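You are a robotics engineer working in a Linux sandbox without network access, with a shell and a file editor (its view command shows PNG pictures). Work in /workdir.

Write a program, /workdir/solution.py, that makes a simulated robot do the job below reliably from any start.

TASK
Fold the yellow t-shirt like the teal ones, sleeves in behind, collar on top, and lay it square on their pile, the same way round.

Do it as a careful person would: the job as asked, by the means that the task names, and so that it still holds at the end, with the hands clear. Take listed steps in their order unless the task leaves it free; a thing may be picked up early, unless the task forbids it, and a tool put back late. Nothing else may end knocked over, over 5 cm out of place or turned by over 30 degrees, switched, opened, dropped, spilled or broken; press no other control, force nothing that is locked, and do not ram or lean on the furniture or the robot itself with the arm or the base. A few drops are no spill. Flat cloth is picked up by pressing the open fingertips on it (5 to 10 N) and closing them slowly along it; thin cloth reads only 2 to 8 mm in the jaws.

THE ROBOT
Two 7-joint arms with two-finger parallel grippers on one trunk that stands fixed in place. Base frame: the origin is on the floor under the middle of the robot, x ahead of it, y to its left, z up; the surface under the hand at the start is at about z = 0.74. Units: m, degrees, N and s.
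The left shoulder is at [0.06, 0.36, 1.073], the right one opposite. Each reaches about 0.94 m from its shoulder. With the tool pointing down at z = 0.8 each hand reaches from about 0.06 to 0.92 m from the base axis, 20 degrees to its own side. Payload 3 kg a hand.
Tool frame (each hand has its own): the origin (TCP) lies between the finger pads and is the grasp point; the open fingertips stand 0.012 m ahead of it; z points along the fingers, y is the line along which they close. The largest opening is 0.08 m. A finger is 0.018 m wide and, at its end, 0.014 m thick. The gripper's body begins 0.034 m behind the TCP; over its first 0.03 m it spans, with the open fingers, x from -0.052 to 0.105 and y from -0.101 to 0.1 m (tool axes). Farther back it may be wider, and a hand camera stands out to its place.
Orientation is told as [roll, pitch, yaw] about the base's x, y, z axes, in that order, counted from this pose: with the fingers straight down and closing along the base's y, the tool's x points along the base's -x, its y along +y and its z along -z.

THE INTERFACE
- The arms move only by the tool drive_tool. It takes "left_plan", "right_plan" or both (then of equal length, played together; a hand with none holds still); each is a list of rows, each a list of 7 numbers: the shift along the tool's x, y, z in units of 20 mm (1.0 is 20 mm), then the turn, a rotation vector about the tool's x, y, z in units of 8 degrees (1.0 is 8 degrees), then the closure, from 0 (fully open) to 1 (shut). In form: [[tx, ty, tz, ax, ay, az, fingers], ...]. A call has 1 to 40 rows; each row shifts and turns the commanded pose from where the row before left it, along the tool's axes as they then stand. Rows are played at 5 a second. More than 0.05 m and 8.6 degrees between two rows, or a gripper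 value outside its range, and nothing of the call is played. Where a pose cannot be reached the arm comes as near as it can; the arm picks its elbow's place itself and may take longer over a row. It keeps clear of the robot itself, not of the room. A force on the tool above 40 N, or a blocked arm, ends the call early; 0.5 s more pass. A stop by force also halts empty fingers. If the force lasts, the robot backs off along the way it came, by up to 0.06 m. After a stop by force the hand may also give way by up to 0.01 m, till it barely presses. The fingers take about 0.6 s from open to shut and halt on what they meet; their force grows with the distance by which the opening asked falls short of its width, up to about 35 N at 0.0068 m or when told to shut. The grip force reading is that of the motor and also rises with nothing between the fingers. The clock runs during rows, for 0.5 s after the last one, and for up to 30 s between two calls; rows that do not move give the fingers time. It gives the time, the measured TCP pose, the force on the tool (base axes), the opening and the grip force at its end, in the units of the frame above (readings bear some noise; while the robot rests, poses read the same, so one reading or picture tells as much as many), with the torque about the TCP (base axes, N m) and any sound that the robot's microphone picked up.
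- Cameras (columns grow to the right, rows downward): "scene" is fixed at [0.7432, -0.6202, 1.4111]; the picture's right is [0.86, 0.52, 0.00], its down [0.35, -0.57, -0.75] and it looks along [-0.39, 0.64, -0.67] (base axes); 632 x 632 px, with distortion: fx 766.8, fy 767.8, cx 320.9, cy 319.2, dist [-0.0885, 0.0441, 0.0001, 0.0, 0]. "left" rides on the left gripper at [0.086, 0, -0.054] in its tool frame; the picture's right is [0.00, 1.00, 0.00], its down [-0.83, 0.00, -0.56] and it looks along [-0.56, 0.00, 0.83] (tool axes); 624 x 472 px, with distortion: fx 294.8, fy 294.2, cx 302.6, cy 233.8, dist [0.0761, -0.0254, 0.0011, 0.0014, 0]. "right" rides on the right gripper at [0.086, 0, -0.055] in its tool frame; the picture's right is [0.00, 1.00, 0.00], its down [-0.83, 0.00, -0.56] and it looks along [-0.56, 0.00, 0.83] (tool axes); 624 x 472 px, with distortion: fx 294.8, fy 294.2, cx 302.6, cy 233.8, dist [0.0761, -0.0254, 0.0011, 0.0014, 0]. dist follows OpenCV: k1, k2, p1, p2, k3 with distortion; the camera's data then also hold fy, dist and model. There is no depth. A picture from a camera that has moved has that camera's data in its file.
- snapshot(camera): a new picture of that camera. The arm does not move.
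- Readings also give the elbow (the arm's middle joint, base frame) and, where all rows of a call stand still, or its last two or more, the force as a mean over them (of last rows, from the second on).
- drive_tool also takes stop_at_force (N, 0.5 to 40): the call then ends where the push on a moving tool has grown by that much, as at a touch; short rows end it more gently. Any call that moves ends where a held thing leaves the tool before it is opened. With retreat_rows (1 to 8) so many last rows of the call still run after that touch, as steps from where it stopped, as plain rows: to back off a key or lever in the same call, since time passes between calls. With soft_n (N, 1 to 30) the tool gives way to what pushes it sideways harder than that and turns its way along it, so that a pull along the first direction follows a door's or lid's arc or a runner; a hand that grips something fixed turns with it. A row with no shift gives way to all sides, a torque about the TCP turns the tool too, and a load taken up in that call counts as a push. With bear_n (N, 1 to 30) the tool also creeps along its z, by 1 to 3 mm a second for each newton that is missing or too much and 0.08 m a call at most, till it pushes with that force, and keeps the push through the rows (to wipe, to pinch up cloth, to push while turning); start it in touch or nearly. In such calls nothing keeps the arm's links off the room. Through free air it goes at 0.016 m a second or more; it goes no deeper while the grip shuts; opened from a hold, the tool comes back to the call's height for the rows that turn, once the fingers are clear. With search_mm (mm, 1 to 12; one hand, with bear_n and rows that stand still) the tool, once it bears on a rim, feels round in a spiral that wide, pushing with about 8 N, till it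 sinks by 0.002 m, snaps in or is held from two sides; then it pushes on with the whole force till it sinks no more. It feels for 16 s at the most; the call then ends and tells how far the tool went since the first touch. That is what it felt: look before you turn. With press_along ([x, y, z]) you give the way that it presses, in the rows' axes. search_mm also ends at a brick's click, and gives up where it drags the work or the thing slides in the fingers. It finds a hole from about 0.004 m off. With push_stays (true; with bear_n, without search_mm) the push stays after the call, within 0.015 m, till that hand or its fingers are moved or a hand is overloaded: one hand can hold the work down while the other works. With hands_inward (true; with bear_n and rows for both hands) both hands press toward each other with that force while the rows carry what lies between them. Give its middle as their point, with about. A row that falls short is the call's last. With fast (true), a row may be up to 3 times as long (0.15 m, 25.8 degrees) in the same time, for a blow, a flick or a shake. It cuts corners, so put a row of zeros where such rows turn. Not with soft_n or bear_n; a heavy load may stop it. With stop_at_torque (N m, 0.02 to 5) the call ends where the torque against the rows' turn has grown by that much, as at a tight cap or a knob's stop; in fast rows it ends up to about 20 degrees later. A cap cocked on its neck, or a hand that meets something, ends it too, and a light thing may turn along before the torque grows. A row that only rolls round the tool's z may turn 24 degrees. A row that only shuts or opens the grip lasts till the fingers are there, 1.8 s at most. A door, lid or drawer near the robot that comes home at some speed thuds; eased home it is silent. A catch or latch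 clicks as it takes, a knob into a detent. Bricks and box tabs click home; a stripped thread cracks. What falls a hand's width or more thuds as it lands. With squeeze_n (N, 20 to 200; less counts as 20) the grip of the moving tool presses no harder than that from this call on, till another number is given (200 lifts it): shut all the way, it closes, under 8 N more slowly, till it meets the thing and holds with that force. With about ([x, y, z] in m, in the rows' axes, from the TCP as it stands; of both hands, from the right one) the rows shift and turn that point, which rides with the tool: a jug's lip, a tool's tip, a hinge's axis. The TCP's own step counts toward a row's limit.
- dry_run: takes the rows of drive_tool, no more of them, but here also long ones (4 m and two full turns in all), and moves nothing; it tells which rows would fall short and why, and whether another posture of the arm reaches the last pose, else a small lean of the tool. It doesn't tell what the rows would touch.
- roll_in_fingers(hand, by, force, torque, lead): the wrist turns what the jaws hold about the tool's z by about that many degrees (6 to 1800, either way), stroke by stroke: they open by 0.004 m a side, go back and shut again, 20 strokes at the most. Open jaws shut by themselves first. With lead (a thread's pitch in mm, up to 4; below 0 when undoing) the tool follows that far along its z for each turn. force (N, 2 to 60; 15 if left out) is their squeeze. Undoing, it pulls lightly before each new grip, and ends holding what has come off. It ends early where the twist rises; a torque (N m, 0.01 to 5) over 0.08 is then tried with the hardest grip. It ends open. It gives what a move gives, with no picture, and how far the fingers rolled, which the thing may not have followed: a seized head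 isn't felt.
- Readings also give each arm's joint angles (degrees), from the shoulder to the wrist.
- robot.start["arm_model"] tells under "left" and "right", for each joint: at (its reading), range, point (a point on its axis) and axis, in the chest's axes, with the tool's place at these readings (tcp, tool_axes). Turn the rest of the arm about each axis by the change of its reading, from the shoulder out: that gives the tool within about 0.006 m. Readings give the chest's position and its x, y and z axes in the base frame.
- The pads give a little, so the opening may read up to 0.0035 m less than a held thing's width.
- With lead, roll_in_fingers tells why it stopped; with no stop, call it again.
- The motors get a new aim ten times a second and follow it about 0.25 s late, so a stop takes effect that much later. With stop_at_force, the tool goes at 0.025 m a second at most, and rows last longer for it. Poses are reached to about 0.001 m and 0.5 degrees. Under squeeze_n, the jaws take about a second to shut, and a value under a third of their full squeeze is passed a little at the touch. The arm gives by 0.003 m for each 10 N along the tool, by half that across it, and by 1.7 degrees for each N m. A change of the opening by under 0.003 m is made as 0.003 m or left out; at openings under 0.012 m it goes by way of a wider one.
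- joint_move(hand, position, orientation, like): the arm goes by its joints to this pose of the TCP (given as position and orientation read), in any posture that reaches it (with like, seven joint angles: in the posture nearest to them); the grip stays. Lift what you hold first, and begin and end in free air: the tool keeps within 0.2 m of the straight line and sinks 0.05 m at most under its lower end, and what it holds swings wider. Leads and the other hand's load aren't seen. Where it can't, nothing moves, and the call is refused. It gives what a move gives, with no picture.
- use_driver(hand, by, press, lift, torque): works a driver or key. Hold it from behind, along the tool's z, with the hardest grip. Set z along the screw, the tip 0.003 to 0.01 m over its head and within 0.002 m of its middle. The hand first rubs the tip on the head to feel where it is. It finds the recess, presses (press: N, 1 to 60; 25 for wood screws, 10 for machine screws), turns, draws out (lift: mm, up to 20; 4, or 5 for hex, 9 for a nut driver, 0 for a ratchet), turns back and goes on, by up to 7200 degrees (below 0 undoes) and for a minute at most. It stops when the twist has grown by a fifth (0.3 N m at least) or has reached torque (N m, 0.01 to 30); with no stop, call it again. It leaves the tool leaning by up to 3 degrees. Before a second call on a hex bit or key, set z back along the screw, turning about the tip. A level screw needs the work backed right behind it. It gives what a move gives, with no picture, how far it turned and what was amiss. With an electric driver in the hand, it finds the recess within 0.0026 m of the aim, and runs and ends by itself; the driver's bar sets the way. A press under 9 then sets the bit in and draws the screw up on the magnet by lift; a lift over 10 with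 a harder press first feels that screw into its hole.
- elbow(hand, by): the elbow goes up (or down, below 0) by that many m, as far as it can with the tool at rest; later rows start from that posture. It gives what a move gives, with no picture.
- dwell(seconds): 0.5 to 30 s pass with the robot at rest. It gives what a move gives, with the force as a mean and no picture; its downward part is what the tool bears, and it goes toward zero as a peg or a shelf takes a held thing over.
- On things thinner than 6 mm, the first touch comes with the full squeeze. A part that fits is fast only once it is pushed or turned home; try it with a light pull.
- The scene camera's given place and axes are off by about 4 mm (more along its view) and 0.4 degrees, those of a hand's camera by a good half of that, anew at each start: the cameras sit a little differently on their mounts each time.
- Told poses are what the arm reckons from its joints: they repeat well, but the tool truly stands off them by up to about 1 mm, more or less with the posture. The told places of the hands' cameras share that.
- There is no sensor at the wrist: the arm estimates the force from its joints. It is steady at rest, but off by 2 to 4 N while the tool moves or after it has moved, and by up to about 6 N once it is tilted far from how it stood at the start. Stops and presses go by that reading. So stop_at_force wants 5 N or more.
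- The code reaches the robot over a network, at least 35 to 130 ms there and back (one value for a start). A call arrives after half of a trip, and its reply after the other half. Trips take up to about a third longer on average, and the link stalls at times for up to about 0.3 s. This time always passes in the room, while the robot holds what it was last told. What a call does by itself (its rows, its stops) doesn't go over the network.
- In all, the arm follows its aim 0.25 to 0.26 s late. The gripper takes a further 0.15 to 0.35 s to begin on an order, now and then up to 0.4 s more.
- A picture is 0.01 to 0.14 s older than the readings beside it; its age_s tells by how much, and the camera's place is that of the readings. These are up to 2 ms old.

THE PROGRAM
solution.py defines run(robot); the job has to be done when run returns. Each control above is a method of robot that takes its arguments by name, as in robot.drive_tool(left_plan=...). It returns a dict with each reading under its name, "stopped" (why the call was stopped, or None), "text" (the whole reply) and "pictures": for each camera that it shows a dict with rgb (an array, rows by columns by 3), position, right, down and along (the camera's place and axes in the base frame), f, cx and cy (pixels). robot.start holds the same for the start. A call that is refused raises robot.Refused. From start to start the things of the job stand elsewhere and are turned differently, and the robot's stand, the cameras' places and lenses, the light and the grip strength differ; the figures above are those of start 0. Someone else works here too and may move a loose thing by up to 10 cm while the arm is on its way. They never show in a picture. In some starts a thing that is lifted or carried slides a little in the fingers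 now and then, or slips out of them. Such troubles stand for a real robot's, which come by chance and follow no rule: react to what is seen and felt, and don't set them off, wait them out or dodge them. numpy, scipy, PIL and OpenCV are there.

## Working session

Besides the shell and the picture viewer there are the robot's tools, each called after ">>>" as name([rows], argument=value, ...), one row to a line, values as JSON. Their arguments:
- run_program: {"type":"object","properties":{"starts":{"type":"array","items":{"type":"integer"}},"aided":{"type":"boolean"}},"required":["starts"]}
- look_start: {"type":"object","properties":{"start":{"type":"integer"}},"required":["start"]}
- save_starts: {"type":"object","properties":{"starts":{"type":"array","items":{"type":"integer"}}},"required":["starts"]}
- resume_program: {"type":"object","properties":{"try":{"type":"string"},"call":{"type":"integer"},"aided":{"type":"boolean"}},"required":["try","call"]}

Start 0 reads:
time_s: 0.0
left_position: [0.4849, 0.0104, 1.0549]
left_orientation: [0.0, 0.0, 0.1]
left_wrist_force: [0.0, 0.0, 0.0]
left_torque: [0.0, 0.0, 0.0]
left_width: 0.0801
left_grip_force: 0.0
left_joint angles: [31.5, 1.3, 8.1, 119.4, -0.2, 59.2, 39.7]
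left_elbow: [0.13, 0.3041, 1.3871]
right_position: [0.5058, -0.3942, 1.0521]
right_orientation: [0.0, 0.0, 0.1]
right_wrist_force: [0.0, 0.0, 0.0]
right_torque: [0.0, 0.0, 0.0]
right_width: 0.0801
right_grip_force: 0.1
right_joint angles: [-5.2, -16.0, 0.7, 139.1, 0.2, 57.0, -4.7]
right_elbow: [0.0531, -0.358, 1.3989]
chest position: [-0.0001, 0.0001, 1.0729]
chest axes: [[1.0, 0.0004, 0.0], [-0.0004, 1.0, 0.0], [0.0, 0.0, 1.0]]
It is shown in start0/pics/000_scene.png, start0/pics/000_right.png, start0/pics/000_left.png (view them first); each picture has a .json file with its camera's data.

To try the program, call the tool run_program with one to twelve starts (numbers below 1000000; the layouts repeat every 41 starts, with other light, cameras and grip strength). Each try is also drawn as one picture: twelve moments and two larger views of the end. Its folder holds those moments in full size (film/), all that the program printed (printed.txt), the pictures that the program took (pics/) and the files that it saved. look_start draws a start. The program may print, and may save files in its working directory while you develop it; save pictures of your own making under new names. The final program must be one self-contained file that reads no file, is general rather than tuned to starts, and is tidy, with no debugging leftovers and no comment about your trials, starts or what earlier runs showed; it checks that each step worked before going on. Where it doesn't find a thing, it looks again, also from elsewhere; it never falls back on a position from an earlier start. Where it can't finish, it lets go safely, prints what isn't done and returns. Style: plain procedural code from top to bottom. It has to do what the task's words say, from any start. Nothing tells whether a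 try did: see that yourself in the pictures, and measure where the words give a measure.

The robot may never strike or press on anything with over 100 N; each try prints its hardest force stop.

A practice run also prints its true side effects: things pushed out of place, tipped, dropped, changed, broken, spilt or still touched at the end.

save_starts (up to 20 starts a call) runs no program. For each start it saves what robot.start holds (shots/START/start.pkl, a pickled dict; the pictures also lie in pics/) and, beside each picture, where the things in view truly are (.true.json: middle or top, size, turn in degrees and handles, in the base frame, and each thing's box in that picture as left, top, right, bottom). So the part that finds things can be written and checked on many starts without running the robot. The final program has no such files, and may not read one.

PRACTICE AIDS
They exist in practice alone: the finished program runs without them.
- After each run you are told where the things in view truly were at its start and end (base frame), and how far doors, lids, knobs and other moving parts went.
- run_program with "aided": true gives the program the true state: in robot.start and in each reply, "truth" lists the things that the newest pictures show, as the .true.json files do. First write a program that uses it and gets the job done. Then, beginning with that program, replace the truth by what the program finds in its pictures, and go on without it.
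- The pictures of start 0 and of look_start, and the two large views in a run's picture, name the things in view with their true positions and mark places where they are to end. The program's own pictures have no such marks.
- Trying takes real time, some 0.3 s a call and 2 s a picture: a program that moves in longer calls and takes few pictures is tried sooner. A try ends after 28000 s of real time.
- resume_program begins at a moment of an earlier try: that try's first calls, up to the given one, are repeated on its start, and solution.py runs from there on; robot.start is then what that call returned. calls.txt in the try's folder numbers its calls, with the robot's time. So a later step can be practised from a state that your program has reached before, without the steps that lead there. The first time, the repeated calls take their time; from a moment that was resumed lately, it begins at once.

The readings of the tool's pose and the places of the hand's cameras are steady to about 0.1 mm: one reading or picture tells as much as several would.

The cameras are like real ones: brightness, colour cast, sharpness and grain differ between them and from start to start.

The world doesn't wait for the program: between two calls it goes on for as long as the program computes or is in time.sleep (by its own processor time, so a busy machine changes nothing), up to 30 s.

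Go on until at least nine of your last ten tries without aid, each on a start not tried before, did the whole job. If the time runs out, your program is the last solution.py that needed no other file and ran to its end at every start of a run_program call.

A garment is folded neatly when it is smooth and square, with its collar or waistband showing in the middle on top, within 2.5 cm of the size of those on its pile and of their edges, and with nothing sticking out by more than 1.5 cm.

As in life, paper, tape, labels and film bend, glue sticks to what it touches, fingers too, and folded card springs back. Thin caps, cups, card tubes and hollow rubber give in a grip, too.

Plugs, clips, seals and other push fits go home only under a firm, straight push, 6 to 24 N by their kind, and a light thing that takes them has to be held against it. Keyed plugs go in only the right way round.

```bash
cd /workdir && ls -laR . | head -50 && for f in start0/pics/*.json; do echo $f; cat $f; echo; done; nproc; free -g; python3 -c "import cv2, scipy, numpy; print(cv2.__version__, scipy.__version__, numpy.__version__)"; pip list 2>/dev/null
```

```text
.:
total 16
drwxr-xr-x  4 agent agent 4096 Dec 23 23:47 .
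drwxr-xr-x 22 root  root  4096 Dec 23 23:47 ..
drwxr-xr-x  2 agent agent 4096 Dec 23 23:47 pics
drwxr-xr-x  3 agent agent 4096 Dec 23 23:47 start0

./pics:
total 8
drwxr-xr-x 2 agent agent 4096 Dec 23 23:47 .
drwxr-xr-x 4 agent agent 4096 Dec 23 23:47 ..

./start0:
total 12
drwxr-xr-x 3 agent agent 4096 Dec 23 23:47 .
drwxr-xr-x 4 agent agent 4096 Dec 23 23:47 ..
drwxr-xr-x 2 agent agent 4096 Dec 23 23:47 pics

./start0/pics:
total 1188
drwxr-xr-x 2 agent agent   4096 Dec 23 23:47 .
drwxr-xr-x 3 agent agent   4096 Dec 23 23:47 ..
-rw-r--r-- 1 agent agent    274 Jan  1  1970 000_left.json
-rw-r--r-- 1 agent agent 342384 Jan  1  1970 000_left.png
-rw-r--r-- 1 agent agent    275 Jan  1  1970 000_right.json
-rw-r--r-- 1 agent agent 369923 Jan  1  1970 000_right.png
-rw-r--r-- 1 agent agent    273 Jan  1  1970 000_scene.json
-rw-r--r-- 1 agent agent 478261 Jan  1  1970 000_scene.png
start0/pics/000_left.json
{"position": [0.3994, 0.0112, 1.1102], "right": [0.0008, 1.0, 0.0004], "down": [0.8267, -0.0009, 0.5626], "along": [0.5626, -0.0001, -0.8267], "f": 294.8, "cx": 302.6, "cy": 233.8, "fy": 294.2, "dist": [0.0761, -0.0254, 0.0011, 0.0014, 0], "model": "radial", "age_s": 0.023}
start0/pics/000_right.json
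{"position": [0.4189, -0.3947, 1.1067], "right": [0.0003, 1.0, 0.0001], "down": [0.8274, -0.0003, 0.5616], "along": [0.5616, -0.0001, -0.8274], "f": 294.8, "cx": 302.6, "cy": 233.8, "fy": 294.2, "dist": [0.0761, -0.0254, 0.0011, 0.0014, 0], "model": "radial", "age_s": 0.023}
start0/pics/000_scene.json
{"position": [0.7432, -0.6202, 1.4111], "right": [0.8553, 0.5182, 0.0], "down": [0.3454, -0.5701, -0.7455], "along": [-0.3863, 0.6376, -0.6665], "f": 766.8, "cx": 320.9, "cy": 319.2, "fy": 767.8, "dist": [-0.0885, 0.0441, 0.0001, 0.0, 0], "model": "radial", "age_s": 0.056}
2
               total        used        free      shared  buff/cache   available
Mem:               3           0           3           0           0           3
Swap:              0           0           0
4.12.0 1.16.1 2.3.5
```

View /workdir/start0/pics/000_scene.png

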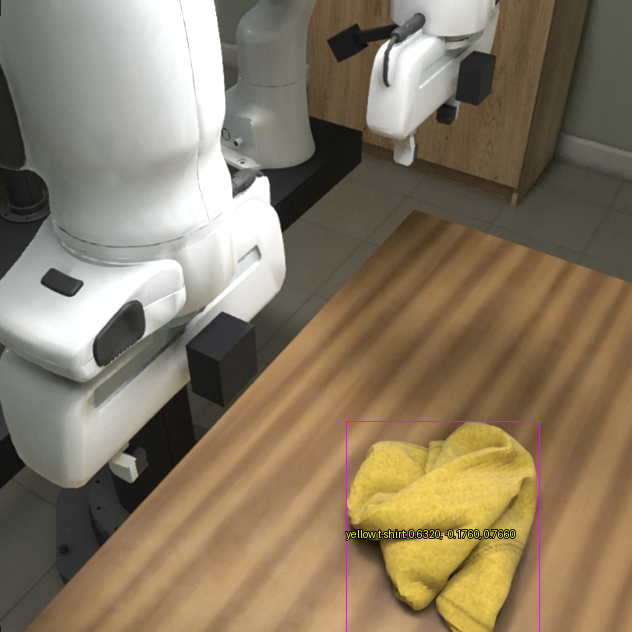

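View /workdir/start0/pics/000_left.png

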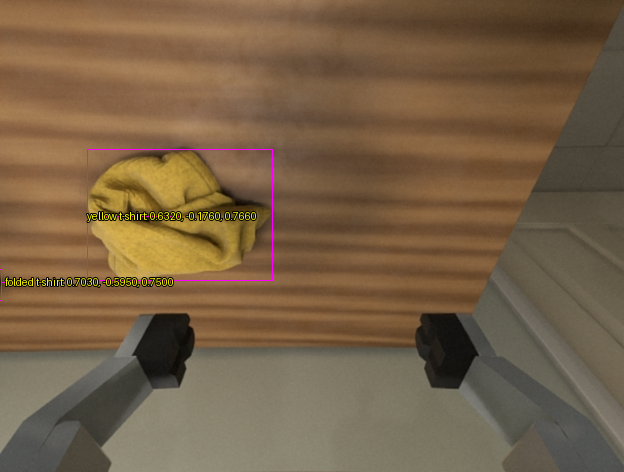

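View /workdir/start0/pics/000_right.png

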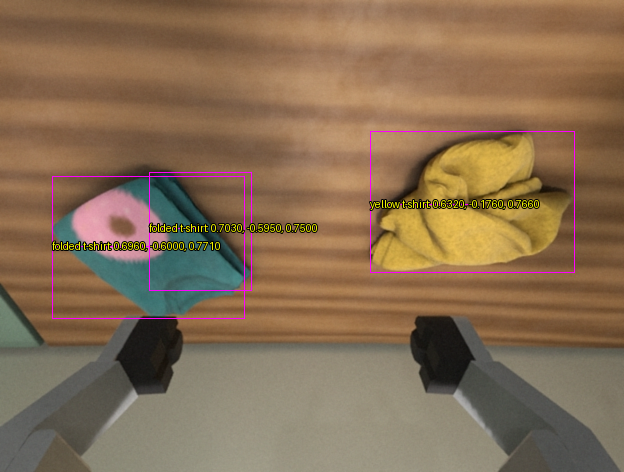

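>>> save_starts(starts=[0,1,2,3,4,5,6,7,8,9,10,11,12,13,14,15,16,17,18,19])

```text
shots/0: start.pkl, pics/000_scene.true.json, pics/000_right.true.json, pics/000_left.true.json
shots/1: start.pkl, pics/000_scene.true.json, pics/000_right.true.json, pics/000_left.true.json
shots/2: start.pkl, pics/000_scene.true.json, pics/000_right.true.json, pics/000_left.true.json
shots/3: start.pkl, pics/000_scene.true.json, pics/000_right.true.json, pics/000_left.true.json
shots/4: start.pkl, pics/000_scene.true.json, pics/000_right.true.json, pics/000_left.true.json
shots/5: start.pkl, pics/000_scene.true.json, pics/000_right.true.json, pics/000_left.true.json
shots/6: start.pkl, pics/000_scene.true.json, pics/000_right.true.json, pics/000_left.true.json
shots/7: start.pkl, pics/000_scene.true.json, pics/000_right.true.json, pics/000_left.true.json
shots/8: start.pkl, pics/000_scene.true.json, pics/000_right.true.json, pics/000_left.true.json
shots/9: start.pkl, pics/000_scene.true.json, pics/000_right.true.json, pics/000_left.true.json
shots/10: start.pkl, pics/000_scene.true.json, pics/000_right.true.json, pics/000_left.true.json
shots/11: start.pkl, pics/000_scene.true.json, pics/000_right.true.json, pics/000_left.true.json
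shots/12: start.pkl, pics/000_scene.true.json, pics/000_right.true.json, pics/000_left.true.json
shots/13: start.pkl, pics/000_scene.true.json, pics/000_right.true.json, pics/000_left.true.json
shots/14: start.pkl, pics/000_scene.true.json, pics/000_right.true.json, pics/000_left.true.json
shots/15: start.pkl, pics/000_scene.true.json, pics/000_right.true.json, pics/000_left.true.json
shots/16: start.pkl, pics/000_scene.true.json, pics/000_right.true.json, pics/000_left.true.json
shots/17: start.pkl, pics/000_scene.true.json, pics/000_right.true.json, pics/000_left.true.json
shots/18: start.pkl, pics/000_scene.true.json, pics/000_right.true.json, pics/000_left.true.json
shots/19: start.pkl, pics/000_scene.true.json, pics/000_right.true.json, pics/000_left.true.json
```

>>> look_start(start=1)

```text
time_s: 0.0
left_position: [0.6455, 0.2562, 1.0447]
left_orientation: [0.0, 0.0, 0.0]
left_wrist_force: [0.0, 0.0, 0.0]
left_torque: [0.0, 0.0, 0.0]
left_width: 0.0801
left_grip_force: 0.1
left_joint angles: [5.4, 9.3, 4.9, 110.6, -1.0, 60.2, 10.7]
left_elbow: [0.1911, 0.341, 1.372]
right_position: [0.5943, -0.2288, 1.0905]
right_orientation: [0.0, 0.0, 0.0]
right_wrist_force: [0.0, 0.0, 0.0]
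right_torque: [0.0, 0.0, 0.0]
right_width: 0.0801
right_grip_force: 0.0
right_joint angles: [9.0, -0.4, 4.8, 116.1, 0.0, 64.3, 13.8]
right_elbow: [0.1381, -0.3407, 1.39]
chest position: [-0.0001, 0.0001, 1.0731]
chest axes: [[1.0, 0.0, 0.0], [0.0, 1.0, 0.0], [0.0, 0.0, 1.0]]
pictures: runs/002_start1/pics/000_scene.png, runs/002_start1/pics/000_right.png, runs/002_start1/pics/000_left.png
```

>>> save_starts(starts=[20,21,22,23,24,25,26,27,28,29,30,31,32,33,34,35,36,37,38,39])

```text
shots/20: start.pkl, pics/000_scene.true.json, pics/000_right.true.json, pics/000_left.true.json
shots/21: start.pkl, pics/000_scene.true.json, pics/000_right.true.json, pics/000_left.true.json
shots/22: start.pkl, pics/000_scene.true.json, pics/000_right.true.json, pics/000_left.true.json
shots/23: start.pkl, pics/000_scene.true.json, pics/000_right.true.json, pics/000_left.true.json
shots/24: start.pkl, pics/000_scene.true.json, pics/000_right.true.json, pics/000_left.true.json
shots/25: start.pkl, pics/000_scene.true.json, pics/000_right.true.json, pics/000_left.true.json
shots/26: start.pkl, pics/000_scene.true.json, pics/000_right.true.json, pics/000_left.true.json
shots/27: start.pkl, pics/000_scene.true.json, pics/000_right.true.json, pics/000_left.true.json
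shots/28: start.pkl, pics/000_scene.true.json, pics/000_right.true.json, pics/000_left.true.json
shots/29: start.pkl, pics/000_scene.true.json, pics/000_right.true.json, pics/000_left.true.json
shots/30: start.pkl, pics/000_scene.true.json, pics/000_right.true.json, pics/000_left.true.json
shots/31: start.pkl, pics/000_scene.true.json, pics/000_right.true.json, pics/000_left.true.json
shots/32: start.pkl, pics/000_scene.true.json, pics/000_right.true.json, pics/000_left.true.json
shots/33: start.pkl, pics/000_scene.true.json, pics/000_right.true.json, pics/000_left.true.json
shots/34: start.pkl, pics/000_scene.true.json, pics/000_right.true.json, pics/000_left.true.json
shots/35: start.pkl, pics/000_scene.true.json, pics/000_right.true.json, pics/000_left.true.json
shots/36: start.pkl, pics/000_scene.true.json, pics/000_right.true.json, pics/000_left.true.json
shots/37: start.pkl, pics/000_scene.true.json, pics/000_right.true.json, pics/000_left.true.json
shots/38: start.pkl, pics/000_scene.true.json, pics/000_right.true.json, pics/000_left.true.json
shots/39: start.pkl, pics/000_scene.true.json, pics/000_right.true.json, pics/000_left.true.json
```

```bash
cd /workdir; ls shots/0 shots/0/pics pics; cat shots/0/pics/*.true.json; python3 -c "
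import pickle
d=pickle.load(open('shots/0/start.pkl','rb'))
for k,v in d.items():
    if k=='pictures':
        for c,p in v.items(): print(c,{a:(b if a!='rgb' else b.shape) for a,b in p.items()})
    else: print(k,repr(v))
"; which gcc g++ cc clang; python3 --version; python3 -c "help('modules')" 2>/dev/null | tr -s ' \n' ' '
```

```text
pics:

shots/0:
pics
start.pkl

shots/0/pics:
000_left.json
000_left.png
000_left.true.json
000_right.json
000_right.png
000_right.true.json
000_scene.json
000_scene.png
000_scene.true.json
{"time_s": 0.0, "things": [{"name": "yellow t-shirt", "centre": [0.632, -0.176, 0.766], "corners": [[0.526, -0.126, 0.745], [0.56, -0.245, 0.771], [0.719, -0.279, 0.747], [0.68, -0.071, 0.748]], "top_z": 0.813, "own_corners": [[0.649, -0.185, 0.741], [0.623, -0.123, 0.741], [0.606, -0.084, 0.745], [0.688, -0.257, 0.741]], "lies_open": 0.24, "neck": [0.647, -0.061, 0.741], "box": [87, 149, 272, 280]}, {"name": "folded t-shirt", "centre": [0.696, -0.6, 0.771], "size": [0.189, 0.229, 0.021], "yaw": -63.0, "tilt": 0, "foot_top_z": [0.761, 0.782]}, {"name": "folded t-shirt", "centre": [0.703, -0.595, 0.75], "size": [0.189, 0.229, 0.021], "yaw": -65.0, "tilt": 0, "foot_top_z": [0.738, 0.762], "box": [-19, 269, 1, 300]}]}{"time_s": 0.0, "things": [{"name": "yellow t-shirt", "centre": [0.632, -0.176, 0.766], "corners": [[0.526, -0.126, 0.745], [0.56, -0.245, 0.771], [0.719, -0.279, 0.747], [0.68, -0.071, 0.748]], "top_z": 0.813, "own_corners": [[0.649, -0.185, 0.741], [0.623, -0.123, 0.741], [0.606, -0.084, 0.745], [0.688, -0.257, 0.741]], "lies_open": 0.24, "neck": [0.647, -0.061, 0.741], "box": [370, 131, 574, 272]}, {"name": "folded t-shirt", "centre": [0.696, -0.6, 0.771], "size": [0.189, 0.229, 0.021], "yaw": -63.0, "tilt": 0, "foot_top_z": [0.761, 0.782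], "box": [52, 176, 244, 318]}, {"name": "folded t-shirt", "centre": [0.703, -0.595, 0.75], "size": [0.189, 0.229, 0.021], "yaw": -65.0, "tilt": 0, "foot_top_z": [0.738, 0.762], "box": [149, 172, 251, 290]}]}{"time_s": 0.0, "things": [{"name": "yellow t-shirt", "centre": [0.632, -0.176, 0.766], "corners": [[0.526, -0.126, 0.745], [0.56, -0.245, 0.771], [0.719, -0.279, 0.747], [0.68, -0.071, 0.748]], "top_z": 0.813, "own_corners": [[0.649, -0.185, 0.741], [0.623, -0.123, 0.741], [0.606, -0.084, 0.745], [0.688, -0.257, 0.741]], "lies_open": 0.24, "neck": [0.647, -0.061, 0.741], "box": [346, 421, 539, 644]}, {"name": "folded t-shirt", "centre": [0.696, -0.6, 0.771], "size": [0.189, 0.229, 0.021], "yaw": -63.0, "tilt": 0, "foot_top_z": [0.761, 0.782]}, {"name": "folded t-shirt", "centre": [0.703, -0.595, 0.75], "size": [0.189, 0.229, 0.021], "yaw": -65.0, "tilt": 0, "foot_top_z": [0.738, 0.762]}]}stopped None
text 'time_s: 0.0\nleft_position: [0.4849, 0.0104, 1.0549]\nleft_orientation: [0.0, 0.0, 0.1]\nleft_wrist_force: [0.0, 0.0, 0.0]\nleft_torque: [0.0, 0.0, 0.0]\nleft_width: 0.0801\nleft_grip_force: 0.0\nleft_joint angles: [31.5, 1.3, 8.1, 119.4, -0.2, 59.2, 39.7]\nleft_elbow: [0.13, 0.3041, 1.3871]\nright_position: [0.5058, -0.3942, 1.0521]\nright_orientation: [0.0, 0.0, 0.1]\nright_wrist_force: [0.0, 0.0, 0.0]\nright_torque: [0.0, 0.0, 0.0]\nright_width: 0.0801\nright_grip_force: 0.1\nright_joint angles: [-5.2, -16.0, 0.7, 139.1, 0.2, 57.0, -4.7]\nright_elbow: [0.0531, -0.358, 1.3989]\nchest position: [-0.0001, 0.0001, 1.0729]\nchest axes: [[1.0, 0.0004, 0.0], [-0.0004, 1.0, 0.0], [0.0, 0.0, 1.0]]'
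time_s 0.0
left_position [0.4849, 0.0104, 1.0549]
left_orientation [0.0, 0.0, 0.1]
left_wrist_force [0.0, 0.0, 0.0]
left_torque [0.0, 0.0, 0.0]
left_width 0.0801
left_grip_force 0.0
left_joint angles [31.5, 1.3, 8.1, 119.4, -0.2, 59.2, 39.7]
left_elbow [0.13, 0.3041, 1.3871]
right_position [0.5058, -0.3942, 1.0521]
right_orientation [0.0, 0.0, 0.1]
right_wrist_force [0.0, 0.0, 0.0]
right_torque [0.0, 0.0, 0.0]
right_width 0.0801
right_grip_force 0.1
right_joint angles [-5.2, -16.0, 0.7, 139.1, 0.2, 57.0, -4.7]
right_elbow [0.0531, -0.358, 1.3989]
chest position [-0.0001, 0.0001, 1.0729]
chest axes [[1.0, 0.0004, 0.0], [-0.0004, 1.0, 0.0], [0.0, 0.0, 1.0]]
scene {'position': array([ 0.7432, -0.6202,  1.4111]), 'right': array([0.8553, 0.5182, 0.    ]), 'down': array([ 0.3454, -0.5701, -0.7455]), 'along': array([-0.3863,  0.6376, -0.6665]), 'f': 766.8, 'cx': 320.9, 'cy': 319.2, 'fy': 767.8, 'dist': array([-0.0885,  0.0441,  0.0001,  0.    ,  0.    ]), 'model': 'radial', 'age_s': 0.056, 'rgb': (632, 632, 3)}
right {'position': array([ 0.4189, -0.3947,  1.1067]), 'right': array([3.e-04, 1.e+00, 1.e-04]), 'down': array([ 8.274e-01, -3.000e-04,  5.616e-01]), 'along': array([ 5.616e-01, -1.000e-04, -8.274e-01]), 'f': 294.8, 'cx': 302.6, 'cy': 233.8, 'fy': 294.2, 'dist': array([ 0.0761, -0.0254,  0.0011,  0.0014,  0.    ]), 'model': 'radial', 'age_s': 0.023, 'rgb': (472, 624, 3)}
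left {'position': array([0.3994, 0.0112, 1.1102]), 'right': array([8.e-04, 1.e+00, 4.e-04]), 'down': array([ 0.8267, -0.0009,  0.5626]), 'along': array([ 5.626e-01, -1.000e-04, -8.267e-01]), 'f': 294.8, 'cx': 302.6, 'cy': 233.8, 'fy': 294.2, 'dist': array([ 0.0761, -0.0254,  0.0011,  0.0014,  0.    ]), 'model': 'radial', 'age_s': 0.023, 'rgb': (472, 624, 3)}
arm_model {'left': {'at': [31.47, 1.31, 8.05, 119.42, -0.24, 59.24, 39.67], 'range': [[-164.0, 164.0], [-99.0, 99.0], [-164.0, 164.0], [6.0, 174.0], [-164.0, 164.0], [-33.0, 179.0], [-209.0, 119.0]], 'point': [[0.06, 0.36, 0.0], [0.06, 0.36, 0.0], [0.0662, 0.3562, 0.3159], [0.1298, 0.3037, 0.314], [0.4167, 0.0666, 0.1888], [0.4167, 0.0666, 0.1888], [0.4846, 0.0104, 0.0819]], 'axis': [[0.0, 0.0, -1.0], [0.522, 0.853, 0.0], [-0.0195, 0.0119, -0.9997], [0.6363, 0.7715, -0.0032], [-0.6622, 0.5482, 0.5109], [0.6379, 0.7701, 0.0004], [-0.0008, 0.0002, 1.0]], 'slides': [False, False, False, False, False, False, False], 'tcp': [0.4847, 0.0104, -0.0181], 'tool_axes': [[-1.0, -0.0006, -0.0008], [-0.0006, 1.0, -0.0002], [0.0008, -0.0002, -1.0]]}, 'right': {'at': [-5.16, -15.99, 0.72, 139.06, 0.21, 56.97, -4.66], 'range': [[-164.0, 164.0], [-99.0, 99.0], [-164.0, 164.0], [6.0, 174.0], [-164.0, 164.0], [-33.0, 179.0], [-209.0, 119.0]], 'point': [[0.06, -0.36, 0.0], [0.06, -0.36, 0.0], [-0.0267, -0.3522, 0.3038], [0.0524, -0.3583, 0.3265], [0.418, -0.3873, 0.1861], [0.418, -0.3873, 0.1861], [0.5057, -0.3944, 0.0791]], 'axis': [[0.0, 0.0, 1.0], [0.0899, 0.996, 0.0], [-0.2744, 0.0248, 0.9613], [0.0779, 0.997, -0.0034], [0.8353, -0.0672, -0.5456], [0.0799, 0.9968, -0.0003], [-0.0006, -0.0003, -1.0]], 'slides': [False, False, False, False, False, False, False], 'tcp': [0.5056, -0.3944, -0.0209], 'tool_axes': [[-1.0, -0.0012, 0.0006],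 [-0.0012, 1.0, -0.0003], [-0.0006, -0.0003, -1.0]]}}
Python 3.13.15
 Please wait a moment while I gather a list of all available modules... OpenGL _stat fcntl readline PIL _statistics filecmp reprlib __future__ _string fileinput resource __hello__ _strptime fnmatch rlcompleter __phello__ _struct fractions robot_link _abc _suggestions fsspec runpy _aix_support _symtable ftplib sched _android_support _sysconfig functools scipy _apple_support _sysconfigdata__linux_x86_64-linux-gnu gc secrets _ast _testbuffer genericpath select _asyncio _testcapi getopt selectors _bisect _testclinic getpass shelve _blake2 _testclinic_limited gettext shlex _bz2 _testexternalinspection glfw shutil _codecs _testimportmultiple glob signal _codecs_cn _testinternalcapi graphlib site _codecs_hk _testlimitedcapi grp smtplib _codecs_iso2022 _testmultiphase gzip socket _codecs_jp _testsinglephase hashlib socketserver _codecs_kr _thread heapq sqlite3 _codecs_tw _threading_local hmac sre_compile _collections _tokenize html sre_constants _collections_abc _tracemalloc http sre_parse _colorize _typing idlelib ssl _compat_pickle _uuid imaplib stat _compression _warnings importlib statistics _contextvars _weakref importlib_resources string _csv _weakrefset inspect stringprep _ctypes _xxtestfuzz io struct _ctypes_test _zoneinfo ipaddress subprocess _curses abc itertools symtable _curses_panel absl json sys _datetime antigravity keyword sysconfig _dbm argparse linecache syslog _decimal array locale tabnanny _elementtree ast logging tarfile _functools asyncio lzma tempfile _gdbm atexit mailbox termios _hashlib base64 marshal test _heapq bdb math textwrap _imp binascii mimetypes this _interpchannels bisect mmap threading _interpqueues builtins modulefinder time _interpreters bz2 mujoco timeit _io cProfile multiprocessing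 tkinter _ios_support calendar netrc token _json cmath ntpath tokenize _locale cmd nturl2path tomllib _lsprof code numbers trace _lzma codecs numpy traceback _markupbase codeop opcode tracemalloc _md5 collections operator tty _multibytecodec colorsys optparse turtle _multiprocessing compileall os turtledemo _opcode concurrent pathlib types _opcode_metadata configparser pdb typing _operator contextlib pickle typing_extensions _osx_support contextvars pickletools unicodedata _pickle copy pkgutil unittest _posixshmem copyreg platform urllib _posixsubprocess csv plistlib uuid _py_abc ctypes poplib venv _pydatetime curses posix warnings _pydecimal cv2 posixpath wave _pyio dataclasses pprint weakref _pylong datetime profile webbrowser _pyrepl dbm pstats wsgiref _queue decimal pty xml _random difflib pwd xmlrpc _sha1 dis py_compile xxlimited _sha2 doctest pyclbr xxlimited_35 _sha3 email pydoc xxsubtype _signal encodings pydoc_data zipapp _sitebuiltins ensurepip pyexpat zipfile _socket enum queue zipimport _sqlite3 errno quopri zipp _sre etils random zlib _ssl faulthandler re zoneinfo Enter any module name to get more help. Or, type "modules spam" to search for modules whose name or summary contain the string "spam". which: no gcc in (/usr/local/sbin:/usr/local/bin:/usr/sbin:/usr/bin:/sbin:/bin)
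which: no g++ in (/usr/local/sbin:/usr/local/bin:/usr/sbin:/usr/bin:/sbin:/bin)
which: no cc in (/usr/local/sbin:/usr/local/bin:/usr/sbin:/usr/bin:/sbin:/bin)
which: no clang in (/usr/local/sbin:/usr/local/bin:/usr/sbin:/usr/bin:/sbin:/bin)
```

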